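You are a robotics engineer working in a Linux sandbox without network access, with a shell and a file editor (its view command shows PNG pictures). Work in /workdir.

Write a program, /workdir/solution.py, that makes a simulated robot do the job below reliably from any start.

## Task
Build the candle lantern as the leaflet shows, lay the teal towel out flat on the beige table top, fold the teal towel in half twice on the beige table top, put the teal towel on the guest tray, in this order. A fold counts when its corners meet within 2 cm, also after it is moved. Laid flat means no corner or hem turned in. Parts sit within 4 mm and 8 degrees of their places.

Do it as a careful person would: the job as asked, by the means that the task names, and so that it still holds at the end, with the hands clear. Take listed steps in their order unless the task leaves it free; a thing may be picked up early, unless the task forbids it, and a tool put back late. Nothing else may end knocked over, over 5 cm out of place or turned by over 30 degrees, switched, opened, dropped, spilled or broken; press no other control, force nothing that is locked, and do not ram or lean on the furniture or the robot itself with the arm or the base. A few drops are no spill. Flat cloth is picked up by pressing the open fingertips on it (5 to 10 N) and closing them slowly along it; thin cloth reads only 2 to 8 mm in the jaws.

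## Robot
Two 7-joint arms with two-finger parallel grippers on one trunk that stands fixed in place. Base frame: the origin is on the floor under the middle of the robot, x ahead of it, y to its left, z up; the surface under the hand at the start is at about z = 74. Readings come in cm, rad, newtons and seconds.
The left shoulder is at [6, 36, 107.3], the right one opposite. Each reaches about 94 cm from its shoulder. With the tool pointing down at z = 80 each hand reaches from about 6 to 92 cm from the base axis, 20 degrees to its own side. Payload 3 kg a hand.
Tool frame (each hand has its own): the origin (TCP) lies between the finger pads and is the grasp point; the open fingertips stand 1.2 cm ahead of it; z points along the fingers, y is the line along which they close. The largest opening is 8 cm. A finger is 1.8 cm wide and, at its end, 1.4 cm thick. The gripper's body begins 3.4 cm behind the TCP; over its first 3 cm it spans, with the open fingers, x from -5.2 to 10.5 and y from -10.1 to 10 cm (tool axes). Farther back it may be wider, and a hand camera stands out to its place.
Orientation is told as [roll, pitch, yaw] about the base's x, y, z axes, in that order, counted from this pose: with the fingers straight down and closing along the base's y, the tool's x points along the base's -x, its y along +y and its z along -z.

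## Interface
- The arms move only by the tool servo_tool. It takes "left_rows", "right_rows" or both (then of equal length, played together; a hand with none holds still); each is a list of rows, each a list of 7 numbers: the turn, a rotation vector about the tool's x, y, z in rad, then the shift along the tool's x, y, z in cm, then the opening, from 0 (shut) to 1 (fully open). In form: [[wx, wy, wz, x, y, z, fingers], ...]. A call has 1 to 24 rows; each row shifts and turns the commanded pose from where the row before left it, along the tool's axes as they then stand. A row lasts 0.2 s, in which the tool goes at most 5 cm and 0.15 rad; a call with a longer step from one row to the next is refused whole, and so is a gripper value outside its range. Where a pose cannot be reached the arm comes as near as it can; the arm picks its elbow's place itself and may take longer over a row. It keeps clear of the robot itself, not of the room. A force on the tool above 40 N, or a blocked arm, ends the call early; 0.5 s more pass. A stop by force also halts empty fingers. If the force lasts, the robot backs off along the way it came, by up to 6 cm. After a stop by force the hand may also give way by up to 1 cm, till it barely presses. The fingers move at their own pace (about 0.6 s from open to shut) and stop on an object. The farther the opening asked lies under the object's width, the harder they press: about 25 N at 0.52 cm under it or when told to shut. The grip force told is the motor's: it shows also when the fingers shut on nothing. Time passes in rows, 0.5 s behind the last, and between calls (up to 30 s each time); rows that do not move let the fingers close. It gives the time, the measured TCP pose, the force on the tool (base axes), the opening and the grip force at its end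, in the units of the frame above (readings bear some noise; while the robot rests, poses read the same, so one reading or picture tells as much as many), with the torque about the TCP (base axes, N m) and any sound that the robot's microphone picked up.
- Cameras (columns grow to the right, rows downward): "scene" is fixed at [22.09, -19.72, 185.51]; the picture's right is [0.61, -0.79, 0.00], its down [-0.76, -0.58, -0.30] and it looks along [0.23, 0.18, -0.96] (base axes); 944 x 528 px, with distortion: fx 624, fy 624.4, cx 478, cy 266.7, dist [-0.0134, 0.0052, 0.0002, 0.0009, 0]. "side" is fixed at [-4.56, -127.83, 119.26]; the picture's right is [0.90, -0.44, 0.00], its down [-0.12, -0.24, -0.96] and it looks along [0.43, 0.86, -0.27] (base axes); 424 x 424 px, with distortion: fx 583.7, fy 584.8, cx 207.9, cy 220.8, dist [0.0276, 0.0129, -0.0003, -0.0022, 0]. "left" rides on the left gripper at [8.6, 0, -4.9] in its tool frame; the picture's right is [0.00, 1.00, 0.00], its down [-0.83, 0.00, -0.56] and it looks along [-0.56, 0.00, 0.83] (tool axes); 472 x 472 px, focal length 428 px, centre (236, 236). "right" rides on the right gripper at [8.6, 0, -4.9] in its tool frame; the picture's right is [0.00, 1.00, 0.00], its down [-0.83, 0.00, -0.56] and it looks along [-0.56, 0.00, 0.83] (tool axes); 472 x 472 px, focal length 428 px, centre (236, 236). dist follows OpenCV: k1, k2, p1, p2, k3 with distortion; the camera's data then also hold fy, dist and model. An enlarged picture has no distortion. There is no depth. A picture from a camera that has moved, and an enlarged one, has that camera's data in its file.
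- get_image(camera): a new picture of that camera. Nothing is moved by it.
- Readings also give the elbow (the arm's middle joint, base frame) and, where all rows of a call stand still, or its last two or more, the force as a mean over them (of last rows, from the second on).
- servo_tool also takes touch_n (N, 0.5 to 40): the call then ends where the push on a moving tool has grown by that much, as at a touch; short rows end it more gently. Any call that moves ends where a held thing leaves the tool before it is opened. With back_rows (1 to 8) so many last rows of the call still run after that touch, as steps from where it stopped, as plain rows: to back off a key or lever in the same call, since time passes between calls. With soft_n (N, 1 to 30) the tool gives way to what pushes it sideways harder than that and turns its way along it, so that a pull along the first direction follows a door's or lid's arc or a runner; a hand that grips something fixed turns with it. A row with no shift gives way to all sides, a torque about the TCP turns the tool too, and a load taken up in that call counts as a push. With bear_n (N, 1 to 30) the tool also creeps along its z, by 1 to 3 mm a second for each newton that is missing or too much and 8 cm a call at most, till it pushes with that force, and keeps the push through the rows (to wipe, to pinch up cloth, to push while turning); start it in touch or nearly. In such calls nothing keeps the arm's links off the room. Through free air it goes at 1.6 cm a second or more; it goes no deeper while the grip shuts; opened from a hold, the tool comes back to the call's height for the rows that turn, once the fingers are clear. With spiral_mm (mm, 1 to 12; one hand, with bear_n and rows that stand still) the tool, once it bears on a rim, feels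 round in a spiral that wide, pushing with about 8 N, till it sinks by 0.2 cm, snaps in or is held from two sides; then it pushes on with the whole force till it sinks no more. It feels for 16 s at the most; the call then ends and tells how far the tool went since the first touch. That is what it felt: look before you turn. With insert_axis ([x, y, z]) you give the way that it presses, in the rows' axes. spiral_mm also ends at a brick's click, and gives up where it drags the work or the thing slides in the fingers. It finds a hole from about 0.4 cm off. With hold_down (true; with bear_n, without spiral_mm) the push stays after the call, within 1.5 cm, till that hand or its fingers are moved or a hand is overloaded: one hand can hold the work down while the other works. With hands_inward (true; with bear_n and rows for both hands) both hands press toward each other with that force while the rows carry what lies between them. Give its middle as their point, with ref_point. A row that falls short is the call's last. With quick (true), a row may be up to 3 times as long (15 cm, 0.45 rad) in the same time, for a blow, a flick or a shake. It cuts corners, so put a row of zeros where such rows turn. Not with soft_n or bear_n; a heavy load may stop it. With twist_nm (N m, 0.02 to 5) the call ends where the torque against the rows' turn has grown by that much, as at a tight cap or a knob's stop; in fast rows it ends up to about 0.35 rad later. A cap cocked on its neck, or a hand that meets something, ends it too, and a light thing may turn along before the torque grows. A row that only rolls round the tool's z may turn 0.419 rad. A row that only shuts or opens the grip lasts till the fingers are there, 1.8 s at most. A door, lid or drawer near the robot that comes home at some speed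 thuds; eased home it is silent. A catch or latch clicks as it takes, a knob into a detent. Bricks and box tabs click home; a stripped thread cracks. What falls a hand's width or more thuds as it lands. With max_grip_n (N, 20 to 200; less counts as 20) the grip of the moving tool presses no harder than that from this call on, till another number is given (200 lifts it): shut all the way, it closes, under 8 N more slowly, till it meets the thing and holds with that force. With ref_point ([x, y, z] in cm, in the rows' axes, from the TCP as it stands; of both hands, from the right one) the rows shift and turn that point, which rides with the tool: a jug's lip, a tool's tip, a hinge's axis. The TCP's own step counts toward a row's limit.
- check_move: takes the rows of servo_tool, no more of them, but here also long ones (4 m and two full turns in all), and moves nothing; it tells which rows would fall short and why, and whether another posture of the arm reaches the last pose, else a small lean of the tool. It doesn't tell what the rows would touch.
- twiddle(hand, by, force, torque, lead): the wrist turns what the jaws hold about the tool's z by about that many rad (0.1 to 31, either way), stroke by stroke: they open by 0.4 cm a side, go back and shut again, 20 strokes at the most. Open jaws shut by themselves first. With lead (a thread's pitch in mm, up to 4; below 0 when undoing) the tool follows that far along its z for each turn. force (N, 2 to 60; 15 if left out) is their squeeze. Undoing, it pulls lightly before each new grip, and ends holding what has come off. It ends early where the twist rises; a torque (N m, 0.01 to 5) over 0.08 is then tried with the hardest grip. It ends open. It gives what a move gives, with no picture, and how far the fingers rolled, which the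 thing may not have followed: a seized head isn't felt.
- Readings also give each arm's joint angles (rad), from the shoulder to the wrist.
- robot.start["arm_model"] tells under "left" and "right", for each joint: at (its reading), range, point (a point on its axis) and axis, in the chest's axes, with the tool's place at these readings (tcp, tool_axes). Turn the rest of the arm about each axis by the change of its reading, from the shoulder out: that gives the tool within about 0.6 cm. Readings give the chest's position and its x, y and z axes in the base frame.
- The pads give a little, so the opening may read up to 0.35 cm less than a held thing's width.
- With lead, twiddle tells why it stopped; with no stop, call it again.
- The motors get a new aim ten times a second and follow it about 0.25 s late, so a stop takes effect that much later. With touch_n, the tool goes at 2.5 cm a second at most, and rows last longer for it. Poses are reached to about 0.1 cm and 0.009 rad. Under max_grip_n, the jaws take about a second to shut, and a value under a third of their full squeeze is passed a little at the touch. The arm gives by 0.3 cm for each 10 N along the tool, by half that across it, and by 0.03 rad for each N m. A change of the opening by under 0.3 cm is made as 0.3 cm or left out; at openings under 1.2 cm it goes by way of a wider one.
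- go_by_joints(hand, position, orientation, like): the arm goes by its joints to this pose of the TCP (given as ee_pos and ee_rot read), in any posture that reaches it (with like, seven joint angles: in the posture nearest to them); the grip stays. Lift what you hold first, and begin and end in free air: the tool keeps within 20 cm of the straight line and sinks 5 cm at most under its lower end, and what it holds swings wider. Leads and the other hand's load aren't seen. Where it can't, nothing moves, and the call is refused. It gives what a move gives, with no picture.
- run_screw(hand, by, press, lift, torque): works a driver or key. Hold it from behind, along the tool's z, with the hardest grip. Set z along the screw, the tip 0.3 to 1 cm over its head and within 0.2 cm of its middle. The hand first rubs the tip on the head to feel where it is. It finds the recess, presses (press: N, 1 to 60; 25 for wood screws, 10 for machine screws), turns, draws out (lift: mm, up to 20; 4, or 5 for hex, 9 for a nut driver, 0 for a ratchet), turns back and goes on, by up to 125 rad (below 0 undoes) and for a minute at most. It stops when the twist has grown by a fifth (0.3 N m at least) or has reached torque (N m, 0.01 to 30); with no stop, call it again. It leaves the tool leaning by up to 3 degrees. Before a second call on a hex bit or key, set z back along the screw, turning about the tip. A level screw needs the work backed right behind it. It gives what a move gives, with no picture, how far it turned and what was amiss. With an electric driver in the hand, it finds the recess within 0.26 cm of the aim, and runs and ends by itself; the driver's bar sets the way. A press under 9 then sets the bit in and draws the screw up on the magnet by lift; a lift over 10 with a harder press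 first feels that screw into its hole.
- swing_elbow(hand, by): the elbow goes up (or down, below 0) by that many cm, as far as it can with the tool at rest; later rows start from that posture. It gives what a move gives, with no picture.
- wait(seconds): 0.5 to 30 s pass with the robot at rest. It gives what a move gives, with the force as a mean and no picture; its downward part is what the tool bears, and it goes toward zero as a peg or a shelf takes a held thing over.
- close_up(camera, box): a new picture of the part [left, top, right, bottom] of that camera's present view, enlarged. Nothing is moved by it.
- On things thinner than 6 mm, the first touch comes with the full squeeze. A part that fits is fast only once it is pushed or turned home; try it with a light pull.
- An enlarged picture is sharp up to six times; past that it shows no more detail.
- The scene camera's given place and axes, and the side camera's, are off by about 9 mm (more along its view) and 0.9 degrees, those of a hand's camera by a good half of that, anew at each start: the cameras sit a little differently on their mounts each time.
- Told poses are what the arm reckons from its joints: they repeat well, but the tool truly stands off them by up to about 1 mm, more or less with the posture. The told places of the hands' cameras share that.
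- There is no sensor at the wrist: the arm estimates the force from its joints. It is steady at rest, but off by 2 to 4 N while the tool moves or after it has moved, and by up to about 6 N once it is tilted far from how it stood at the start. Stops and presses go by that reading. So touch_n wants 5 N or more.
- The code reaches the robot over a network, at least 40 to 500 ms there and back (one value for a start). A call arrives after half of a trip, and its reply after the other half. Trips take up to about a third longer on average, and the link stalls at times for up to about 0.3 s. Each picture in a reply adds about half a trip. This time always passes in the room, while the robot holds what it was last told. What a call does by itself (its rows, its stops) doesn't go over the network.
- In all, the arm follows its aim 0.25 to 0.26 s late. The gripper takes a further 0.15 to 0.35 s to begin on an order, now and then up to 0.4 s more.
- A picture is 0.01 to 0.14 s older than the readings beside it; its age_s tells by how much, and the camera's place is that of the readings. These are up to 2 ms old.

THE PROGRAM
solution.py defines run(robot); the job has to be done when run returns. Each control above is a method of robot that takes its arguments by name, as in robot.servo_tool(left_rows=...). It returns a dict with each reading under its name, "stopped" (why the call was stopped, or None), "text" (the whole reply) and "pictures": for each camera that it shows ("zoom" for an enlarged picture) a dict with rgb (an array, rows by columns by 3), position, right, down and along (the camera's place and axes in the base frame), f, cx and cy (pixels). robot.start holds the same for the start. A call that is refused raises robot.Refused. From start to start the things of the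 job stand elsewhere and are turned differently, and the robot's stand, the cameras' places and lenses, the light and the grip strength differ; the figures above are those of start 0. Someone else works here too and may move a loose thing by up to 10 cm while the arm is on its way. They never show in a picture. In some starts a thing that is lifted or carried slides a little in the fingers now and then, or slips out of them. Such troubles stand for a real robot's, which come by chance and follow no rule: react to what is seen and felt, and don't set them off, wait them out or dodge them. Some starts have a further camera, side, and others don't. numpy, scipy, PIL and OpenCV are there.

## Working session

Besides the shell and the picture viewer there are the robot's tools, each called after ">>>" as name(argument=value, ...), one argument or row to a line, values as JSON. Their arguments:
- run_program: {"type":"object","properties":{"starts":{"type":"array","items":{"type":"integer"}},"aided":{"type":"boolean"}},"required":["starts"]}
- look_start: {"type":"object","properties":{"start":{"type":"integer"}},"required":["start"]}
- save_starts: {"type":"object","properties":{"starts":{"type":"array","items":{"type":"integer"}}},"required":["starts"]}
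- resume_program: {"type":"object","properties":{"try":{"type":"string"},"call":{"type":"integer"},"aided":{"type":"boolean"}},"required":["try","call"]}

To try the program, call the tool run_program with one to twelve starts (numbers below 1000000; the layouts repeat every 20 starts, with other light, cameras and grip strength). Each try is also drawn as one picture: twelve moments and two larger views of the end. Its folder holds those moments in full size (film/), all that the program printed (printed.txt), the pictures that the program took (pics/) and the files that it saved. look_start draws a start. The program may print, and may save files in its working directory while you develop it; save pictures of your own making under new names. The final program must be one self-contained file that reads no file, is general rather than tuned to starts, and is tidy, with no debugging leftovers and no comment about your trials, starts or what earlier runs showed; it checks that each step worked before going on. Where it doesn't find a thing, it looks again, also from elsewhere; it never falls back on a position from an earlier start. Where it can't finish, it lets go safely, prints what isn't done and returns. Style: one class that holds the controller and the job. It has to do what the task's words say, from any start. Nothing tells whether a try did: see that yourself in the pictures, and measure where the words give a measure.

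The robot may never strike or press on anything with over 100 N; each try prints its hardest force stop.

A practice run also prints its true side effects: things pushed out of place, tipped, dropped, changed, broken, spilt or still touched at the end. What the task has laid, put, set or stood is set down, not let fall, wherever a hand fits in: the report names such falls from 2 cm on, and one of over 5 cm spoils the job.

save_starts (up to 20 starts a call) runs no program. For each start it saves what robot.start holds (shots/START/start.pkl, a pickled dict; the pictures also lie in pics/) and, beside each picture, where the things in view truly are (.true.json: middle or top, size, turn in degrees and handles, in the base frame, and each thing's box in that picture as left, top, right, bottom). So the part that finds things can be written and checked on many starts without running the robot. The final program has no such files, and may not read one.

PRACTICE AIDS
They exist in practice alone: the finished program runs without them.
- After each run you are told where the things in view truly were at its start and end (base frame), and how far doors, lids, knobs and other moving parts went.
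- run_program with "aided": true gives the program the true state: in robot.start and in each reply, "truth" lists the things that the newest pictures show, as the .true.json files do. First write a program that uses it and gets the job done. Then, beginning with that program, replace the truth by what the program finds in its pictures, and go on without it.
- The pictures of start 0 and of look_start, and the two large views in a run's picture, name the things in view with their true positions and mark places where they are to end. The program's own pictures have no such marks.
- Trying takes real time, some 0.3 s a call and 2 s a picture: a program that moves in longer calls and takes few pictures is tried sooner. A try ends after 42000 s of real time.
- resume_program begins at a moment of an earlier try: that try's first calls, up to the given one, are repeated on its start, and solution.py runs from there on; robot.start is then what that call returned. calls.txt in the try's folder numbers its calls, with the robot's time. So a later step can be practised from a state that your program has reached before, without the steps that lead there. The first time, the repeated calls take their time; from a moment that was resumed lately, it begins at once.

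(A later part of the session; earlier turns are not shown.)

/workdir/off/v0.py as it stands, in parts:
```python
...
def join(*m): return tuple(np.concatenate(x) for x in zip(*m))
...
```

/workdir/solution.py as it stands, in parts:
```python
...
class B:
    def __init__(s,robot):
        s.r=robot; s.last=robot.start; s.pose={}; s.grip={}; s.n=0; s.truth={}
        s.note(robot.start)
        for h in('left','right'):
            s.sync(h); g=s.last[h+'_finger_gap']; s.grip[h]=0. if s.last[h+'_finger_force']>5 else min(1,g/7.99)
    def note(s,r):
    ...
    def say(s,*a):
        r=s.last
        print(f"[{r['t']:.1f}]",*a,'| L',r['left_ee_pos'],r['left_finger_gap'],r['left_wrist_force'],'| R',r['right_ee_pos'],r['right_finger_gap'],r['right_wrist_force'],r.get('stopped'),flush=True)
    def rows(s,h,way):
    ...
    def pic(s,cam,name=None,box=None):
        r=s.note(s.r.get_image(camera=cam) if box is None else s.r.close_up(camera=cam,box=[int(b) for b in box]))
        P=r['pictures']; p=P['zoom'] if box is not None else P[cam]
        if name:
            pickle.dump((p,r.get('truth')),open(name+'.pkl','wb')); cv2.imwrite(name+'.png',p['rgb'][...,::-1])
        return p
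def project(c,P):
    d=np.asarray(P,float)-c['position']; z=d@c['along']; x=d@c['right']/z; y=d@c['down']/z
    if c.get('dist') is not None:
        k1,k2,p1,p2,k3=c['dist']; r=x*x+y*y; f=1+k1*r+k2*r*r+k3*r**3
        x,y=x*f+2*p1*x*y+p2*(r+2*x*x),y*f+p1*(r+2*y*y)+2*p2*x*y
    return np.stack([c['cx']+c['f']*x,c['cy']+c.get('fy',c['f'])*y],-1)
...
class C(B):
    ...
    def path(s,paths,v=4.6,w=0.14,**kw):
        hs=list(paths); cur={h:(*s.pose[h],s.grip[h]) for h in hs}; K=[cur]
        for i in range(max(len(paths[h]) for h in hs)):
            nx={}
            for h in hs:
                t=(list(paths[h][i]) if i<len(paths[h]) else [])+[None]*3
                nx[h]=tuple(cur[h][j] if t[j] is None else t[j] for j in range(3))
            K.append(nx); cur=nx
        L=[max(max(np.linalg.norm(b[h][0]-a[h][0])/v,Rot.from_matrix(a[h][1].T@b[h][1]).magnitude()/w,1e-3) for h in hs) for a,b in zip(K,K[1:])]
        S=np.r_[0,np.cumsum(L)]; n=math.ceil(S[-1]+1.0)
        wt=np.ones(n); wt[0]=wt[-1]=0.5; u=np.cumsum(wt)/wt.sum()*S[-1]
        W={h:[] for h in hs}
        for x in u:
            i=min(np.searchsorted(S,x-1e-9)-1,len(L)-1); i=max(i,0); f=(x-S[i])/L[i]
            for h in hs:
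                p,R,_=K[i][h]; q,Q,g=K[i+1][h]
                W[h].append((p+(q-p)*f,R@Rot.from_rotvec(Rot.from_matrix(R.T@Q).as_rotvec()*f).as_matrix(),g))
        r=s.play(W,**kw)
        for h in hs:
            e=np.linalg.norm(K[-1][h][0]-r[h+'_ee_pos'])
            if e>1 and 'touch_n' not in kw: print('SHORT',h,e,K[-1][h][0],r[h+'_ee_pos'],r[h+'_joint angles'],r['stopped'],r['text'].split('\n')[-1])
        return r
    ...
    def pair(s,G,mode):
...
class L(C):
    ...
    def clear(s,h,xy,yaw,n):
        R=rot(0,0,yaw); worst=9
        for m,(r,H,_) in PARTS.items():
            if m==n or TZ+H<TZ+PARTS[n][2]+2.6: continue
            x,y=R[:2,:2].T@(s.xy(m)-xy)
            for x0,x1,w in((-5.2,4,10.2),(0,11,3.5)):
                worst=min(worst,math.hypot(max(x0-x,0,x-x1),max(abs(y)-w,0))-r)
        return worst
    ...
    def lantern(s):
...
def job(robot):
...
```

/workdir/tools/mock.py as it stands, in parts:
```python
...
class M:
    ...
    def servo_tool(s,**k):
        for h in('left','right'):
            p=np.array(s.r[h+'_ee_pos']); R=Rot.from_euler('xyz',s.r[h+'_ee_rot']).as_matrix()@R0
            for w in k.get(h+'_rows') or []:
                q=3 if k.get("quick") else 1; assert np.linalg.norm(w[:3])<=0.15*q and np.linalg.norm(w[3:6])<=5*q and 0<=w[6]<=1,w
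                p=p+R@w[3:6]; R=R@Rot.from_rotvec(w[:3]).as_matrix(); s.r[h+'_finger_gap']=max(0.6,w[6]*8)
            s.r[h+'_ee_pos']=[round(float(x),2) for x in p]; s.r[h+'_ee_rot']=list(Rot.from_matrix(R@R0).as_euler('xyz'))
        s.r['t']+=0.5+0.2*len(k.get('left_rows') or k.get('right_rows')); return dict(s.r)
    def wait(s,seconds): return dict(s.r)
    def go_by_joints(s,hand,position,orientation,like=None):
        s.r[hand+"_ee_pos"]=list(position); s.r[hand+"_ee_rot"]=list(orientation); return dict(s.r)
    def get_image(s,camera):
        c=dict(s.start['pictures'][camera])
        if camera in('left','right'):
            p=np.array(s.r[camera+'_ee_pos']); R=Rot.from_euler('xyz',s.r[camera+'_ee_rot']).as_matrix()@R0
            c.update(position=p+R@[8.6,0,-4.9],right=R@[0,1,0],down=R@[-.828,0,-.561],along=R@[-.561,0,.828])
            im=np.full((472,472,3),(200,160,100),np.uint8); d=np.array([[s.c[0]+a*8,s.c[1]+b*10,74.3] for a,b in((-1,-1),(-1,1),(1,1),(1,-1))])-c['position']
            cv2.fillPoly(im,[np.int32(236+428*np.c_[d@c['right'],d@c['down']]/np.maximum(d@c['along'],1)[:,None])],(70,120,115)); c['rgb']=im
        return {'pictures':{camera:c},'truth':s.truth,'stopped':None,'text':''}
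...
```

View /workdir/v/a.png

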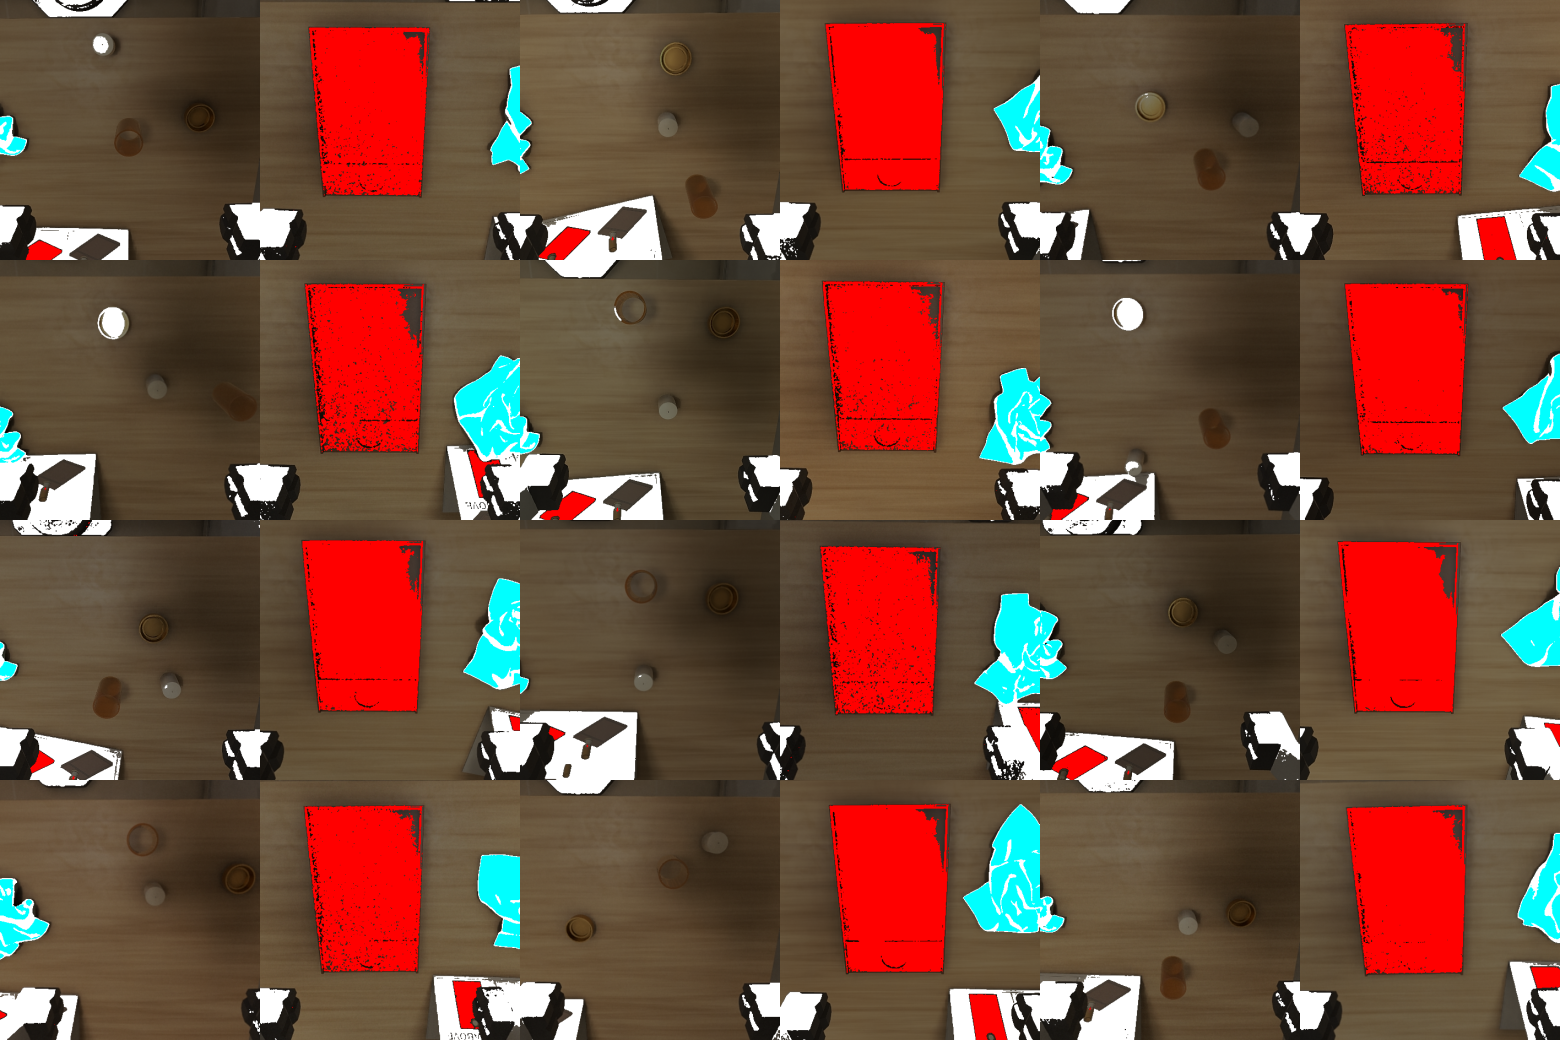

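```bash
cd /workdir; cat runs/0*/log.txt | grep -o 'stopped[^|]*$' | sed 's/[0-9.]\+/N/g' | cut -c1-260 | sort | uniq -c | sort -rn | head -20; grep -h "^\[.*over" runs/010*/log.txt | cut -c1-200; grep -h -i "spiral\|felt" runs/006*/log.txt | cut -c1-260 | head -12; grep -h -B3 "left the tool" runs/006_start7/log.txt | cut -c1-330 | head; grep -n "left the tool" runs/006_start7/calls.txt | head -3; sed -n 45,60p runs/006_start7/calls.txt | cut -c1-200
```

```text
     32 stopped in row N (right hand): the force on the tool changed by as much as was asked; the commanded pose now lies on the row's line, as far along as the tool got
     27 stopped in row N (left hand): the force on the tool changed by as much as was asked; the commanded pose now lies on the row's line, as far along as the tool got
     12 stopped in row N (left hand): the force on the tool passed its limit at N N (the readings are from after the stop); the commanded pose is now the measured one stopped in row N (left hand): the force on the tool passed its limit at N N (the readings are from af
      8 stopped in row N (right hand): the held thing left the tool; the commanded pose is now the measured one
      8 stopped in row N (right hand): it sank and bears again, or is held from two sides; the commanded pose is now the measured one
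      6 stopped in row N (left hand): the held thing left the tool; the commanded pose is now the measured one
      3 stopped in row N (right hand): the held thing left the tool; the commanded pose is now the measured one stopped in row N (right hand): the held thing left the tool; the commanded pose is now the measured one
      3 stopped in row N (left hand): the force on the tool passed its limit at N N (the readings are from after the stop); the commanded pose is now the measured one
      2 stopped in row N (left hand): the arm was blocked (forearm on something outside); the commanded pose is now the measured one stopped in row N (left hand): the arm was blocked (forearm on something outside); the commanded pose is now the measured one
      1 stopped in row N (right hand): the force on the tool passed its limit at N N (the readings are from after the stop); the commanded pose is now the measured one stopped in row N (right hand): the force on the tool passed its limit at N N (the readings are from 
      1 stopped in row N (right hand): the force on the tool passed its limit at N N (the readings are from after the stop); the commanded pose is now the measured one
[252.0] over [-0.01, -0.267, 0.48, 2.784, 0.218, 0.606, 1.855] [4.81, 32.19, 139.7] | L [40.21, 20.25, 92.08] 4.8 [0.7, 1.0, 2.7] | R [40.41, -20.21, 91.95] 4.78 [-1.2, 0.3, -1.0] None
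[124.3] spiral dz 0.91 | L [55.39, 32.09, 109.97] 7.98 [-0.1, 0.5, -0.3] | R [78.79, -33.46, 79.11] 3.72 [-0.9, 3.0, 0.3] stopped in row 2 (right hand): it sank and bears again, or is held from two sides; the commanded pose is now the measured one
[76.5] spiral dz 0.5 | L [42.05, 31.87, 109.99] 8.01 [1.1, -1.3, 0.9] | R [58.95, -38.45, 76.8] 5.57 [2.1, -0.8, 6.2] None
[172.5] spiral dz 0.95 | L [41.74, 32.07, 110.02] 7.98 [0.2, -0.1, 0.2] | R [58.98, -37.91, 81.75] 5.18 [-1.3, -0.3, 0.3] stopped in row 2 (right hand): it sank and bears again, or is held from two sides; the commanded pose is now the measured one
[128.6] spiral dz 0.7 | L [45.39, 32.12, 109.96] 8.01 [0.6, 0.7, -1.6] | R [69.02, -38.52, 81.5] 5.21 [0.2, -0.4, 0.8] stopped in row 2 (right hand): it sank and bears again, or is held from two sides; the commanded pose is now the measured one
[52.6] spiral dz 0.44 | L [45.4, 32.01, 110.01] 7.97 [-1.4, -0.5, -2.0] | R [68.48, -43.38, 76.74] 5.57 [-0.4, -0.3, 0.8] stopped in row 2 (right hand): it sank and bears again, or is held from two sides; the commanded pose is now the measured one
[146.6] spiral dz 2.93 | L [45.4, 32.07, 110.0] 8.0 [-0.4, -1.4, -2.0] | R [68.62, -43.98, 83.73] 5.05 [0.7, 2.7, 9.1] None
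[60.5] carried {'name': 'votive candle', 'centre': [41.3, 15.9, 86.6], 'size': [3.7, 3.7, 5.4], 'yaw': -132.0, 'tilt': 0, 'foot_top_z': [83.9, 89.3]} | L [41.29, 15.97, 88.23] 3.71 [1.1, 0.1, -1.3] | R [60.75, -34.59, 99.97] 7.98 [0.2, -1.1, -0.5] None
[63.8] down | L [41.34, 16.02, 78.32] 3.71 [-0.2, 0.5, -0.4] | R [60.76, -34.59, 99.97] 7.98 [0.0, -1.5, 0.0] stopped in row 5 (left hand): the force on the tool changed by as much as was asked; the commanded pose now lies on the row's line, as far along as the tool got
[75.6] grip votive candle | L [45.38, 32.05, 110.01] 8.01 [1.4, 0.3, -1.5] | R [41.13, 15.92, 78.14] 3.71 [-0.9, 0.3, -0.9] None
SHORT right 60.7748475933918 [ 70.9 -38.6  93.2] [41.56, 14.47, 89.16] [0.323, 0.55, 0.679, 1.941, -0.475, 0.813, 1.265] stopped in row 4 (right hand): the held thing left the tool; the commanded pose is now the measured one stopped in row 4 (right hand): the held thing left the tool; the commanded pose is now the measured one
--
[188.4] tailtip area 183 real 661 | L [58.66, 0.68, 89.6] 8.01 [1.5, 0.2, -0.2] | R [51.3, -22.96, 95.83] 0.24 [0.0, -0.2, -0.4] None
       [[47.9, -0.2, 74.3], [57.1, -11.5, 74.3], [52.0, -25.8, 85.6], [48.8, -25.5, 74.3]] 0.29 95.3
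[197.9] pinched 7.4 | L [56.56, -1.0, 75.66] 0.49 [-0.2, 2.5, 7.1] | R [51.29, -22.95, 95.84] 0.24 [-0.2, -0.3, -0.3] None
[199.0] lifted | L [56.48, -0.97, 77.73] 0.0 [-0.2, 0.9, -2.3] | R [51.3, -22.95, 95.83] 0.24 [-0.1, -0.4, -0.3] stopped in row 3 (left hand): the held thing left the tool; the commanded pose is now the measured one
45 60.5 s servo_tool
46 60.6 s get_image
47 62.2 s servo_tool
48 63.8 s servo_tool
49 65.8 s servo_tool
50 68.4 s servo_tool
51 68.5 s get_image
52 71.7 s servo_tool
53 71.8 s get_image
54 73.6 s servo_tool
55 75.6 s servo_tool
56 75.7 s get_image
57 77.0 s servo_tool
58 77.1 s get_image
59 82.5 s servo_tool
60 84.7 s servo_tool
```

```bash
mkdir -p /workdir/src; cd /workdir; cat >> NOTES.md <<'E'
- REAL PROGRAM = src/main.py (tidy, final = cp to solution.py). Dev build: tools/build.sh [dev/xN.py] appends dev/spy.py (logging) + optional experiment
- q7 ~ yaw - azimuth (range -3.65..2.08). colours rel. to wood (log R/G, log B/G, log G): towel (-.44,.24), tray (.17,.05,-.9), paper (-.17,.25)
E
cat > src/main.py <<'E'
"""Builds the candle lantern, lays the teal towel flat, folds it twice and puts it on the guest tray.

Lengths are in cm and angles in rad, in the robot's base frame. Things are found with the two hand
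cameras. A step that goes wrong raises RuntimeError; the job then looks again and repeats the step.
"""
import itertools
import math
from types import SimpleNamespace as Record

import cv2
import numpy as np
from scipy import ndimage
from scipy.optimize import least_squares
from scipy.spatial.transform import Rotation

HANDS = ("left", "right")
SIDE = {"left": 1, "right": -1}
OTHER = {"left": "right", "right": "left"}
OPEN = 8.0
TABLE = 74.0
CELL = 0.2                                      # grid of the maps of the table
GRID_X, GRID_Y = np.arange(14, 104, CELL), np.arange(-76, 76, CELL)

# In the leaflet's order. Heights count from the part's foot, but seat and lip (the highest thing
# that the foot must pass on its way in) count from the table.
PARTS = {
    "cup": Record(radii=(2.9, 2.65), height=2.2, grip=2.3, seat=0.6, lip=1.6),
    "candle": Record(radii=(1.85,), height=5.2, grip=4.2, seat=1.0, lip=2.8),
    "chimney": Record(radii=(2.6, 2.37), height=8.4, grip=6.6, seat=0.95, lip=6.5),
}
POCKET = Record(radii=(2.975,), height=1.55)
TRAY = Record(length=35.0, width=22.0, height=2.2, floor=0.6, pocket=13.5, bay=-3.5, bay_size=(26.5, 20.6))
LEAFLET = Record(width=42.0, height=26.5, depth=19.3, lean=0.49)
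TOWEL = Record(length=44.6, width=29.5, thick=0.55)
TUNE = Record(gap1=6.0, shift1=0.3, pull1=0.0, gap2=7.0, force2=10.0, shift2=1.0, hem2=1.0, pull2=0.0, end2=3.6)


def vec(*values):
    return np.array(values, float)


def unit(v):
    return v / (np.linalg.norm(v) + 1e-9)


def across(v):
    return vec(-v[1], v[0])


def heading(v):
    return math.atan2(v[1], v[0])


def wrap(angle):
    return (angle + math.pi) % (2 * math.pi) - math.pi


def above(xy, height):
    return vec(xy[0], xy[1], TABLE + height)


def attitude(yaw=0.0, pitch=0.0, roll=0.0):
    """The tool's axes, as columns, for an orientation as the robot tells it."""
    return Rotation.from_euler("xyz", [roll, pitch, yaw]).as_matrix() @ np.diag([-1.0, 1.0, -1.0])


def yaw_of(axes):
    return heading(axes[:, 1]) - math.pi / 2 if axes[0, 1] <= 0 or axes[1, 1] > 0 else heading(-axes[:, 0])


def lattice(*ranges):
    return np.stack(np.meshgrid(*ranges, indexing="ij"), -1).reshape(-1, len(ranges))


def largest(mask):
    labels, count = ndimage.label(mask)
    return labels == 1 + np.argmax(np.bincount(labels.ravel())[1:]) if count else mask


def cells(mask):
    return np.argwhere(mask) * CELL + (GRID_X[0], GRID_Y[0])


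def rectangle(points):
    """The smallest rectangle round the points: its middle, length, width and long axis."""
    middle, (length, width), angle = cv2.minAreaRect(points.astype(np.float32))
    axis = vec(math.cos(math.radians(angle)), math.sin(math.radians(angle)))
    if length < width:
        length, width, axis = width, length, across(axis)
    return Record(middle=vec(*middle), length=length + CELL, width=width + CELL, axis=axis)


# Points on the gripper's body, camera and wrist, in tool axes.
HULL = np.vstack([
    lattice(np.linspace(-5.2, 4, 5), np.linspace(-10.2, 10.2, 9), [-3.4, -7, -11]),
    lattice(np.linspace(6, 11, 3), [-3.5, 0, 3.5], [-3.4, -7, -11]),
    lattice([-7, 0, 7], [-7, 0, 7], [-16, -22, -28]),
])


class Job:
    def __init__(self, robot):
        self.robot = robot
        self.state = {}
        self.pose = {}
        self.opening = dict.fromkeys(HANDS, OPEN)
        self.mount = {hand: np.zeros(6) for hand in HANDS}    # how far each camera sits off its told place
        self.wood = {}                                        # the table's colour in each camera
        self.places = {}                                      # where the foot of each lantern part is
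        self.held = dict.fromkeys(HANDS)
        self.tray = self.pocket = self.leaflet = None
        self.near = self.wall = None                          # the table's near and left edges
        self.note(robot.start)

    # ------------------------------------------------------------------ moving

    def note(self, reply):
        self.state.update(reply)
        for hand in HANDS:
            roll, pitch, yaw = self.state[hand + "_ee_rot"]
            self.pose[hand] = (vec(*self.state[hand + "_ee_pos"]), attitude(yaw, pitch, roll))

    def at(self, hand):
        return self.pose[hand][0]

    def gap(self, hand):
        return self.state[hand + "_finger_gap"]

    def play(self, steps, **options):
        """Plays each hand's list of (position, axes, opening), a row each; returns why it stopped."""
        count = len(next(iter(steps.values())))
        before = dict(self.pose)
        for first in range(0, count, 24):
            rows = {}
            for hand, poses in steps.items():
                rows[hand + "_rows"] = []
                for position, axes, opening in poses[first:first + 24]:
                    old_position, old_axes = before[hand]
                    turn = Rotation.from_matrix(old_axes.T @ axes).as_rotvec()
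                    shift = old_axes.T @ (position - old_position)
                    rows[hand + "_rows"].append([*turn.tolist(), *shift.tolist(), float(opening / OPEN)])
                    before[hand], self.opening[hand] = (position, axes), opening
            reply = self.robot.servo_tool(**rows, **options)
            self.note(reply)
            if reply["stopped"]:
                return reply["stopped"]
        return None

    def move(self, paths, speed=4.6, **options):
        """Takes each hand through its waypoints (position, axes, opening); what is left out stays.

        speed is in cm a row. With touch_n it returns whether the hand touched something.
        """
        keys = [{hand: (*self.pose[hand], self.opening[hand]) for hand in paths}]
        for index in range(max(map(len, paths.values()))):
            key = {}
            for hand, path in paths.items():
                given = path[index] if index < len(path) else ()
                key[hand] = tuple(old if new is None else new
                                  for old, new in itertools.zip_longest(keys[-1][hand], given))
            keys.append(key)
        spans = [max(max(np.linalg.norm(b[hand][0] - a[hand][0]) / speed,
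                         Rotation.from_matrix(a[hand][1].T @ b[hand][1]).magnitude() / 0.14, 1e-3)
                     for hand in paths) for a, b in zip(keys, keys[1:])]
        marks = np.r_[0, np.cumsum(spans)]
        weights = np.ones(math.ceil(marks[-1] + 1))
        weights[[0, -1]] = 0.5
        steps = {hand: [] for hand in paths}
        for mark in np.cumsum(weights) / weights.sum() * marks[-1]:
            index = int(np.clip(np.searchsorted(marks, mark) - 1, 0, len(spans) - 1))
            share = (mark - marks[index]) / spans[index]
            for hand in paths:
                (start, axes, _), (end, end_axes, opening) = keys[index][hand], keys[index + 1][hand]
                turn = Rotation.from_rotvec(Rotation.from_matrix(axes.T @ end_axes).as_rotvec() * share)
                steps[hand].append((start + (end - start) * share, axes @ turn.as_matrix(), opening))
        stopped = self.play(steps, **options)
        if stopped and "as was asked" not in stopped:
            raise RuntimeError(stopped)
        return bool(stopped)

    def rise(self, hands, by, speed=3.0):
        self.move({hand: [(self.at(hand) + (0, 0, by),)] for hand in hands}, speed)

    def travel(self, goals, height=20.0):
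        """Takes each hand to its (position, axes, opening), going up before it goes across."""
        self.move({hand: [(above(self.at(hand), max(self.at(hand)[2] - TABLE, min(height, goal[0][2] - TABLE))),), goal]
                   for hand, goal in goals.items()})

    def fingers(self, hands, openings, **options):
        return self.play({hand: [(*self.pose[hand], opening) for opening in openings] for hand in hands}, **options)

    def park(self, hand):
        """Lifts a hand out of the way and gives its arm a plain posture, the elbow over the shoulder."""
        home = vec(56, min(self.wall - 17, 42) if hand == "left" else -38, TABLE + 42)
        if np.linalg.norm(self.at(hand) - home) > 2:
            self.travel({hand: (home, attitude(), OPEN)})
        if abs(self.state[hand + "_joint angles"][2]) > 0.3:
            swing = -heading(home[:2] - (6, 36 * SIDE[hand]))
            try:
                self.note(self.robot.go_by_joints(hand=hand, position=home.tolist(), orientation=[0, 0, 0],
                                                  like=[swing, -0.1, 0, 2.1, 0, 1.1, swing]))
            except self.robot.Refused:
                pass

    @staticmethod
    def strain(hand, position, axes):
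        """How far a pose lies outside what the arm reaches with ease; 0 inside."""
        shoulder, forward = vec(6, 36 * SIDE[hand], 107.3), axes[:, 2]
        arm = position - 20.7 * forward - shoulder
        reach = np.linalg.norm(arm - 8.8 * unit(arm - (arm @ forward) * forward))
        roll = wrap(yaw_of(axes) - heading(arm) + 0.8)
        return max(0, 23 - reach, reach - 70.5) + 10 * max(0, abs(roll) - 2.6)

    def room(self, position, axes, ignore=None):
        """The least distance between the gripper's body at a pose and the things round it."""
        points = position + HULL @ axes.T
        xy, height = points[:, :2], points[:, 2] - TABLE
        gaps = [height + 0.5, self.wall - points[:, 1]]
        for name, foot in self.places.items():
            if name != ignore:
                gaps.append(np.maximum(np.linalg.norm(xy - foot[:2], axis=1) - PARTS[name].radii[0] - 0.7,
                                       points[:, 2] - foot[2] - PARTS[name].height + 0.7))
        along, side = np.abs((xy - self.tray.middle) @ np.c_[self.tray.axis, across(self.tray.axis)]).T
        gaps.append(np.max([along - TRAY.length / 2, side - TRAY.width / 2, height - TRAY.height + 0.7], 0))
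        depth, side = ((xy - self.leaflet.foot) @ np.c_[self.leaflet.back, across(self.leaflet.back)]).T
        gaps.append(np.max([np.abs(side) - LEAFLET.width / 2, depth - LEAFLET.depth, height - LEAFLET.height,
                            height * math.sin(LEAFLET.lean) - depth * math.cos(LEAFLET.lean)], 0))
        return np.min(gaps)

    def stance(self, hand, position, yaws, pitches=(0, 0.15, -0.15, 0.3, 0.45), ignore=None):
        """The best axes for working at a position; yaws maps each allowed yaw to what it costs."""
        choices = []
        for (yaw, cost), pitch in itertools.product(yaws.items(), pitches):
            axes = attitude(yaw, pitch)
            cost += 2 * abs(pitch) + 2 * self.strain(hand, position, axes)
            cost += 2 * max(0, 2 - self.room(position, axes, ignore))
            choices.append(Record(cost=cost, axes=axes, yaw=yaw, pitch=pitch))
        return min(choices, key=lambda choice: choice.cost)

    @staticmethod
    def viewpoint(target, height, pitch, yaw=0.0):
        """The open hand's pose from which its camera, so high over a point, has that point in the middle."""
        axes = attitude(yaw, pitch)
        sight = axes @ (-0.561, 0, 0.828)
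        return target + sight * height / sight[2] - axes @ (8.6, 0, -4.9), axes, OPEN

    # ------------------------------------------------------------------ seeing

    def look(self, hand):
        """A picture with its colour gradients, its colours relative to the wood, and where no finger is."""
        picture = self.robot.get_image(camera=hand)["pictures"][hand]
        rgb = picture["rgb"].astype(np.float32)
        red, green, blue = cv2.split(np.log(cv2.GaussianBlur(rgb, (0, 0), 0.9) + 8))
        tint = np.dstack([red - green, blue - green, green])
        if hand not in self.wood:
            self.wood[hand] = np.median(tint[(tint[..., 0] > 0.05) & (tint[..., 1] < -0.2)
                                             & (green > np.median(green))], 0)
        smooth = np.log(cv2.GaussianBlur(rgb, (0, 0), 1.2) + 20)
        free = np.ones(green.shape, np.float32)
        slot = int(max(0, 18 * self.gap(hand) - 25))
        free[355:, :236 - slot] = free[355:, 236 + slot:] = 0
        return Record(hand=hand, picture=picture, tint=tint - self.wood[hand], free=free,
                      slopes=[cv2.Sobel(smooth, -1, dx, 1 - dx, scale=0.125) for dx in (1, 0)])

    def in_camera(self, view, points, mount=None):
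        """Points of the base frame in the camera's own axes."""
        mount = self.mount[view.hand] if mount is None else mount
        axes = np.array([view.picture[name] for name in ("right", "down", "along")], float)
        origin = view.picture["position"] + mount[:3] @ axes
        return (points - origin) @ (Rotation.from_rotvec(mount[3:]).as_matrix() @ axes).T

    def pixels(self, view, points):
        local = self.in_camera(view, points)
        centre = view.picture["cx"], view.picture["cy"]
        return (view.picture["f"] * local[..., :2] / np.maximum(local[..., 2:], 1) + centre).astype(np.float32)

    def chart(self, view, height):
        """A view as a map of the level plane at that height: three layers of colour, and where it saw."""
        pixels = self.pixels(view, lattice(GRID_X, GRID_Y, [TABLE + height])).reshape(len(GRID_X), -1, 2)
        seen = cv2.remap(view.free, pixels, None, cv2.INTER_LINEAR) > 0.99
        return *cv2.split(cv2.remap(view.tint, pixels, None, cv2.INTER_LINEAR)), seen

    def ring_scores(self, view, radii, centres, angles):
        """How clearly the view shows level circles of these radii round each centre, from 0 to 1."""
        spokes = np.c_[np.cos(angles), np.sin(angles), 0 * angles]
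        ring = np.vstack([radius * spokes for radius in radii])
        tangents = np.cross((0, 0, 0.02), ring)
        scores = []
        for batch in np.array_split(centres, 1 + len(centres) // 5000):
            pixels = self.pixels(view, batch[:, None] + ring)
            way = self.pixels(view, batch[:, None] + ring + tangents) - pixels
            way /= np.linalg.norm(way, axis=-1, keepdims=True) + 1e-9
            slope_u, slope_v = (cv2.remap(slope, pixels, None, cv2.INTER_LINEAR) for slope in view.slopes)
            edge = np.maximum(0, np.linalg.norm(slope_u * way[..., 1:] - slope_v * way[..., :1], axis=-1)
                              - np.linalg.norm(slope_u * way[..., :1] + slope_v * way[..., 1:], axis=-1))
            scores.append((edge / (edge + 0.025)).mean(1))
        return np.concatenate(scores)

    def fit_ring(self, view, radii, guess, span, depth=0.0, angles=np.linspace(0, 2 * math.pi, 48, endpoint=False)):
        """The centre of the best ring within span of a guess (and depth of its height), and its score."""
        step = 0.1
        for _ in range(3):
            centres = guess + lattice(*(np.arange(-round(s / step), round(s / step) + 1) * step
                                        for s in (span, span, depth)))
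            scores = self.ring_scores(view, radii, centres, angles)
            guess, span, depth, step = centres[scores.argmax()], step, min(depth, step), step / 3
        return guess, scores.max()

    def calibrate(self, hand, radii, centre, views):
        """Finds how the camera sits on its mount from views of one ring at a known height."""
        sightings = []
        for view in views:
            seen, score = self.fit_ring(view, radii, centre, 1.8, 1.0)
            if score > 0.4:
                sightings.append((view, self.in_camera(view, seen)))

        def misfit(unknowns):
            parts = [unknowns[:3] / 0.35, unknowns[3:6] / 0.006]
            for view, seen in sightings:
                local = self.in_camera(view, vec(*unknowns[6:], centre[2]), unknowns[:6])
                parts.append((local[:2] - seen[:2] * local[2] / seen[2]) / (0.01 + 0.001 * seen[2]))
                parts.append([(local[2] - seen[2]) / (0.05 + 0.0006 * seen[2] ** 2)])
            return np.concatenate(parts)

        if len(sightings) < 3:
            return False
        fit = least_squares(misfit, np.r_[np.zeros(6), centre[:2]], x_scale=[1, 1, 1, 0.02, 0.02, 0.02, 1, 1])
        if np.abs(fit.fun).max() > 5:
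            return False
        self.mount[hand] = fit.x[:6]
        return True

    def views_from(self, hand, poses):
        for pose in poses:
            self.travel({hand: pose})
            yield self.look(hand)

    def find_tray(self):
        """Finds the dark tray and the pocket at its far end; returns the view that showed them."""
        spots = [(55, -40), (50, -50), (62, -30), (48, -25), (66, -48)]
        if self.tray:
            spots.insert(0, self.tray.middle)
        poses = [(*self.viewpoint(above(spot, 0), 55, 0.3)[:2], None) for spot in spots]
        for view in self.views_from("right", poses):
            red, blue, light, seen = self.chart(view, TRAY.height)
            dark = ndimage.binary_closing(seen & (red + blue > 0.13) & (red > 0) & (light < -0.35), iterations=2)
            dark = largest(ndimage.binary_opening(ndimage.binary_fill_holes(dark), iterations=3))
            if not dark.any():
                continue
            tray = rectangle(cells(dark))
            if abs(tray.length - TRAY.length) < 2.5 and abs(tray.width - TRAY.width) < 2.5:
                tray.axis *= np.sign(tray.axis[0])
                self.tray = tray
                self.pocket = above(tray.middle + TRAY.pocket * tray.axis, POCKET.height)
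                return view
        raise RuntimeError("the tray was not found")

    def find_edges(self, views):
        """Finds the table's near and left edges, where the wood gives way to grey."""
        greys = []
        for view in views:
            red, blue, _, seen = self.chart(view, 0)
            greys.append(np.ma.masked_array(blue - red, ~seen))
        grey = np.ma.mean(np.ma.stack(greys), 0)

        def edge(band, axis, places, outward):
            profile = np.where(band.count(axis) > 25, np.ma.median(band, axis).filled(0), np.nan)
            shown = ~np.isnan(profile)
            wood = largest(ndimage.binary_closing(shown & (np.nan_to_num(profile) < 0.09), iterations=3))
            return outward * np.max(outward * places[wood])

        self.near = edge(grey[:, GRID_Y > self.tray.middle[1] + 15], 1, GRID_X, -1)
        self.wall = edge(grey[(GRID_X > self.near + 2) & (GRID_X < self.near + 32)], 0, GRID_Y, 1)

    def find_leaflet(self, views):
        """Finds the foot of the standing leaflet: a line with wood before it and paper behind it."""
        votes = 0
        for view in views:
            red, blue, _, seen = self.chart(view, 0)
            paper = (blue - red > 0.3) & (red + blue / 2 > -0.12)
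            votes = votes + seen * (1.0 * paper - (np.abs(blue - red) < 0.12))
        votes = np.sign(votes).astype(np.float32)[::2, ::2]
        offsets = lattice(*[np.arange(-65, 66) * 2 * CELL] * 2)
        best = (0, None, None)
        for angle in np.radians(np.arange(-30, 31, 1.5)):
            back = vec(math.cos(angle), math.sin(angle))
            depth, side = offsets @ back, np.abs(offsets @ across(back)) - LEAFLET.width / 2
            inside = (depth > 0) & (depth < 2) & (side < 0)
            kernel = (2.0 * inside - ((np.abs(depth) < 2) & (side < 3))).reshape(131, 131)
            scores = cv2.filter2D(votes, -1, kernel / np.abs(kernel).sum(), borderType=cv2.BORDER_CONSTANT)
            row, column = np.unravel_index(scores.argmax(), scores.shape)
            if scores.max() > best[0]:
                best = scores.max(), vec(GRID_X[2 * row], GRID_Y[2 * column]), back
        if best[0] > 0.6:
            self.leaflet = Record(foot=best[1], back=best[2])
        return best[0]

    def find_parts(self, names, views):
        """Finds standing parts by their rims, which agree between the views only at the right height."""
        ground = lattice(np.arange(self.near + 1, self.near + 58, 0.3), np.arange(-62, self.wall, 0.3))
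        shape = (len(np.unique(ground[:, 0])), -1)
        angles = np.linspace(0, 2 * math.pi, 20, endpoint=False)
        found = {}
        for name in names:
            part = PARTS[name]
            centres = np.c_[ground, np.full(len(ground), TABLE + part.height)]
            total, count = np.zeros(len(ground)), np.zeros(len(ground))
            for view in views:
                inner = ndimage.minimum_filter(view.free, 41, mode="constant")
                column, row = np.clip(self.pixels(view, centres), 0, len(inner) - 1).astype(int).T
                seen = inner[row, column] > 0
                if seen.any():
                    scores = np.zeros(len(ground))
                    scores[seen] = self.ring_scores(view, part.radii[:1], centres[seen], angles)
                    total += seen * np.log(ndimage.maximum_filter(scores.reshape(shape), 3).ravel() + 0.02)
                    count += seen
            scores = np.exp((total + math.log(0.4)) / (count + 1))
            scores[count < 2] = 0
            for other, foot in {**self.places, **found}.items():
                if other in found or other not in names:
                    scores[np.linalg.norm(ground - foot[:2], axis=1) < 4] = 0
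            self.part_score = scores.max()
            if scores.max() > 0.5:
                found[name] = above(ground[scores.argmax()], 0)
        self.places.update(found)
        return found

    def part_views(self):
        """Views of the left part of the table, where the lantern's parts are laid out."""
        left = min(self.wall - 22, 43)
        spots = [(20, left - 14), (20, left), (32, left - 3), (32, left - 17)]
        return list(self.views_from("left", [self.viewpoint(above((self.near + x, y), 0), 52, 0.45)
                                             for x, y in spots]))

    def survey(self):
        """Finds the tray, the table's edges, the leaflet and the parts, and calibrates both cameras."""
        self.travel({"left": self.viewpoint(above((46, 28), 0), 56, 0.5)})
        far_view = self.find_tray()
        self.find_edges([self.look("left")])
        views = self.part_views()
        self.find_edges(views)
        for shift in (0, 8, -8):
            spot = above((self.near + 34 + shift, self.tray.middle[1] + 26), 0)
            views += self.views_from("right", [self.viewpoint(spot, 52, 0.3)])
            self.find_leaflet(views)
            if self.leaflet:
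                break
        else:
            raise RuntimeError("the leaflet was not found")
        self.find_parts(list(PARTS), views[:4])
        for _ in range(3):
            poses = [self.viewpoint(self.pocket, *stance)
                     for stance in ((19, 0.4, 0), (10, 0, 0), (13, 0, 1.3), (18, 0, 0.2), (13, 0, -1.5))]
            poses = [pose for pose in poses if self.strain("right", *pose[:2]) < 1]
            if self.calibrate("right", POCKET.radii, self.pocket, [far_view, *self.views_from("right", poses)]):
                break
            far_view = self.find_tray()
        else:
            raise RuntimeError("the tray's pocket was not found")
        self.find_tray()
        self.park("right")
        for name in sorted(self.places, key=lambda name: np.linalg.norm(self.places[name][:2] - (55, 25))):
            rim = self.places[name] + (0, 0, PARTS[name].height)
            poses = [self.viewpoint(rim, 20, *stance) for stance in ((0.2, -1.0), (0.2, 0), (0.2, 1.0), (0, 0.5))]
            poses = [pose for pose in poses if self.strain("left", *pose[:2]) < 1 and self.room(*pose[:2]) > 2]
            if len(poses) > 2 and self.calibrate("left", PARTS[name].radii, rim, list(self.views_from("left", poses[:3]))):
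                break

    def find_towel(self, view, height=0.4):
        """The towel's outline in a view: its points, area and rectangle, and its tips, sharpest first."""
        red, blue, _, seen = self.chart(view, height)
        mask = ndimage.binary_opening(seen & (red + blue / 2 < -0.15) & (red < -0.2))
        mask = largest(ndimage.binary_fill_holes(ndimage.binary_closing(mask, iterations=2)))
        points = cells(mask)
        if len(points) * CELL ** 2 < 15:
            return None
        disc = cv2.getStructuringElement(cv2.MORPH_ELLIPSE, (25, 25)).astype(np.float32)
        angles = 360 * cv2.filter2D((mask | ~seen).astype(np.float32), -1, disc / disc.sum())
        rim = mask & ~ndimage.binary_erosion(mask) & (angles < 155)
        tips = []
        for angle, point in sorted(zip(angles[rim], cells(rim)), key=lambda pair: pair[0]):
            if all(np.linalg.norm(point - tip.point) > 2.6 for tip in tips):
                inward = unit(points[np.linalg.norm(points - point, axis=1) < 4.5].mean(0) - point)
                tips.append(Record(point=point, inward=inward, angle=float(angle)))
        return Record(points=points, area=len(points) * CELL ** 2, tips=tips, box=rectangle(points),
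                      whole=not (ndimage.binary_dilation(mask, iterations=3) & ~seen).any())

    # ------------------------------------------------------------------ the lantern

    def sight_ring(self, hand, radii, guess, axes):
        """Hovers over a ring and measures its centre, always from the same place in the tool's axes."""
        for _ in range(3):
            self.travel({hand: (guess - axes @ (2.5, 0, 13), axes)})
            view = self.look(hand)
            centre, score = self.fit_ring(view, radii, guess, 2.0)
            if score < 0.45:
                return None, view
            if np.linalg.norm(centre - guess) < 0.8:
                break
            guess = centre
        return centre, view

    def foot_offset(self, view, name):
        """How far along the tool's x a held part's foot stands, by the arc that faces the camera."""
        part, (position, axes) = PARTS[name], self.pose[view.hand]
        angles = heading(axes[:, 0]) + np.linspace(-1.15, 1.15, 48)
        foot, score = self.fit_ring(view, part.radii[:1], position - (0, 0, part.grip), 0.9, angles=angles)
        return (foot - position)[:2] @ axes[:2, 0] if score > 0.4 else None

    def search(self, name):
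        """Looks for a part that is not where it was, first on the left and then round the tray."""
        self.places.pop(name, None)
        self.park("right")
        if self.find_parts([name], self.part_views()):
            return
        self.park("left")
        spots = [(20, 50), (32, 44), (32, 26), (20, 22), (20, 4), (32, 0)]
        poses = [self.viewpoint(above((self.near + x, min(self.tray.middle[1] + y, 10)), 0), 52, 0.4) for x, y in spots]
        if not self.find_parts([name], list(self.views_from("right", poses))):
            raise RuntimeError(f"the {name} was not found standing")

    def part_stance(self, hand, name, foot, pitches):
        yaws = {yaw: 0.4 * abs(yaw) for yaw in np.arange(-1.8, 1.81, 0.2)}
        return self.stance(hand, foot + (0, 0, PARTS[name].grip), yaws, pitches, ignore=name)

    def pick(self, hand, name):
        """Takes a part by its sides and lifts it a little. It looks twice on the way down."""
        part, foot = PARTS[name], self.places[name]
        stance = self.part_stance(hand, name, foot, (0, 0.15, 0.3, 0.45, -0.15) if hand == "left" else (0,))
        self.opening[hand] = OPEN
        rim, _ = self.sight_ring(hand, part.radii, foot + (0, 0, part.height), stance.axes)
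        if rim is not None:
            self.move({hand: [(rim + (0, 0, 6),), (rim + (0, 0, 3),)]}, 3)
            nearer, score = self.fit_ring(self.look(hand), part.radii, rim, 1.0)
        if rim is None or score < 0.4 or np.linalg.norm(nearer - rim) > 0.6:
            del self.places[name]
            raise RuntimeError(f"the {name} is no longer where it was")
        self.places[name] = foot = rim - (0, 0, part.height)
        grip = foot + (0, 0, part.grip)
        if self.move({hand: [(grip,)]}, 0.5, touch_n=9) and self.at(hand)[2] > grip[2] + 0.4:
            raise RuntimeError(f"the fingers met something on the way down to the {name}")
        self.fingers([hand], [0])
        if not -0.6 < self.gap(hand) - 2 * part.radii[0] < 0.3:
            raise RuntimeError(f"the fingers missed the {name}")
        self.held[hand] = name
        expected = (foot - self.at(hand))[:2] @ self.pose[hand][1][:2, 0]
        seen = self.foot_offset(self.look(hand), name) if hand == "right" else None
        del self.places[name]
        self.rise([hand], 1.5, 1.0)
        return Record(pitch=stance.pitch, bias=seen - expected if seen is not None and abs(seen - expected) < 0.35 else 0)

    def free_spot(self, hands):
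        """A place on the table, away from the other things, that these hands reach."""
        def freedom(xy):
            gaps = [np.linalg.norm(xy - foot[:2]) - 9 for foot in self.places.values()]
            gaps.append(np.linalg.norm(self.heap - xy, axis=1).min() - 5)
            gaps += [4 - 2 * self.strain(hand, above(xy, height), attitude()) for hand in hands for height in (3, 20)]
            return min(gaps) - 0.02 * np.linalg.norm(xy - self.at(hands[0])[:2])

        spots = lattice(self.near + np.arange(7, 29, 2), np.arange(self.tray.middle[1] + 20, self.wall - 14, 2))
        return above(max(spots, key=freedom), 0)

    def set_down(self, hand, foot, pitch=0.0):
        name = self.held[hand]
        grip = foot + (0, 0, PARTS[name].grip)
        axes = self.part_stance(hand, name, foot, (pitch,)).axes
        self.travel({hand: (grip + (0, 0, 10), axes)})
        self.move({hand: [(grip + (0, 0, 1.5),)]}, 3)
        self.move({hand: [(grip - (0, 0, 0.6),)]}, 0.3, touch_n=6)
        self.fingers([hand], [OPEN])
        self.held[hand], self.places[name] = None, foot
        self.rise([hand], 12)

    def insert(self, name, bias):
        """Lowers the held part into its seat, lets go once it is home, and checks how it stands."""
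        part, cup = PARTS[name], PARTS["cup"]
        radii, height = (POCKET.radii, POCKET.height) if name == "cup" else (cup.radii, cup.seat + cup.height)
        axes = attitude()
        self.travel({"right": (above(self.pocket[:2] - 14 * self.tray.axis + (0, 15), part.grip + 9), axes)})
        for _ in range(4):
            target, view = self.sight_ring("right", radii, above(self.pocket, height), axes)
            if target is None:
                self.find_tray()
                continue
            self.pocket = above(target, POCKET.height)
            offset = self.foot_offset(view, name)
            if offset is None or abs(offset - bias) > 0.7:
                raise RuntimeError(f"the {name} has slid in the fingers")
            home = above(target - (offset - bias) * axes[:, 0], part.seat + part.grip)
            self.move({"right": [(above(home, part.lip + part.grip + 3),), (above(home, part.lip + part.grip + 1),)]}, 2.5)
            self.move({"right": [(home - (0, 0, 0.5),)]}, 0.4, touch_n=6)
            if 0.35 < self.at("right")[2] - home[2] < 2.3:
                self.fingers(["right"], [0, 0], bear_n=8, spiral_mm=3)
            if abs(self.at("right")[2] - home[2]) < 0.35:
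                break
            self.rise(["right"], part.lip + 1, 1.5)
        else:
            raise RuntimeError(f"the {name} does not go into its seat")
        self.fingers(["right"], [OPEN])
        self.held["right"], self.places[name] = None, above(target, part.seat)
        self.move({"right": [(above(self.at("right"), part.seat + part.height + 3),)]}, 2)
        return self.seated(name)

    def seated(self, name):
        part = PARTS[name]
        rim, _ = self.sight_ring("right", part.radii, above(self.pocket, part.seat + part.height), attitude())
        return rim is not None and np.linalg.norm((rim - self.pocket)[:2]) < 0.55

    def build_lantern(self):
        self.survey()
        self.heap = self.look_at_towel().points[::20]
        for name in PARTS:
            for _ in range(6):
                try:
                    if name not in self.places:
                        self.search(name)
                    if self.strain("right", self.places[name] + (3, 3, 20), attitude()) > 0:
                        self.park("right")
                        pitch = self.pick("left", name).pitch
                        self.set_down("left", self.free_spot(HANDS), pitch)
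                    self.park("left")
                    if self.insert(name, self.pick("right", name).bias):
                        break
                    del self.places[name]
                except RuntimeError as trouble:
                    print(f"Setback: {trouble}")
                    self.let_go()
            else:
                raise RuntimeError(f"the {name} could not be put in its place")

    # ------------------------------------------------------------------ the towel

    @property
    def bench(self):
        """The free stretch of table between the tray, the leaflet and the robot."""
        right = self.tray.middle[1] + (np.abs(self.tray.axis) @ (TRAY.width, TRAY.length)) / 2
        ends = [self.leaflet.foot + side * LEAFLET.width / 2 * across(self.leaflet.back) for side in (-1, 1)]
        return Record(near=max(self.near + 2.5, 31), far=min(end[0] for end in ends), right=right,
                      middle=max(0, right + 29.5))

    def look_at_towel(self, spot=None, height=58):
        """Looks for the towel with the right hand, moving on till it sees all of it."""
        bench = self.bench
        self.park("left")
        middle = vec(bench.near + 14, bench.middle)
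        spots = [middle if spot is None else spot, middle + (8, -25), middle + (8, 15), self.tray.middle]
        towel = None
        for _ in range(5):
            pose = self.viewpoint(above(spots.pop(0), 0), height, 0.4)
            pose[0][1] = min(pose[0][1], 14)
            self.travel({"right": pose})
            towel = self.find_towel(self.look("right")) or towel
            if towel and towel.whole:
                break
            if towel:
                spots.insert(0, towel.box.middle + (2, 0))
                height = 60
            if not spots:
                break
        if not towel:
            raise RuntimeError("the towel was not found")
        return towel

    def pinch(self, grips, opening=5.0, force=10.0, layers=1, start=6.5):
        """Presses the open fingertips on the cloth and closes them slowly along it; grips maps each
        hand to a spot and its axes. Returns the hands that came up without that many layers."""
        self.move({hand: [(above(xy, start + 3), axes, opening), (above(xy, start),)]
                   for hand, (xy, axes) in grips.items()}, 3)
        resting = np.mean([self.state[hand + "_wrist_force"][2] for hand in grips])
        self.move({hand: [(above(xy, 1.05 + TOWEL.thick * layers ** 0.85),)] for hand, (xy, _) in grips.items()},
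                  0.5, touch_n=8)
        openings = [opening] * 3 + list(np.arange(opening - 0.36, 0.65 + 0.55 * layers, -0.36)) + [0]
        while self.fingers(grips, openings, bear_n=force + float(np.clip(resting - 0.5, -1.5, 2.5))) and len(openings) > 1:
            widest = max(self.gap(hand) for hand in grips)
            openings = [value for value in openings[1:-1] if value < widest - 0.1] + [0]
        for hand in grips:
            self.opening[hand], self.held[hand] = 0, "towel"
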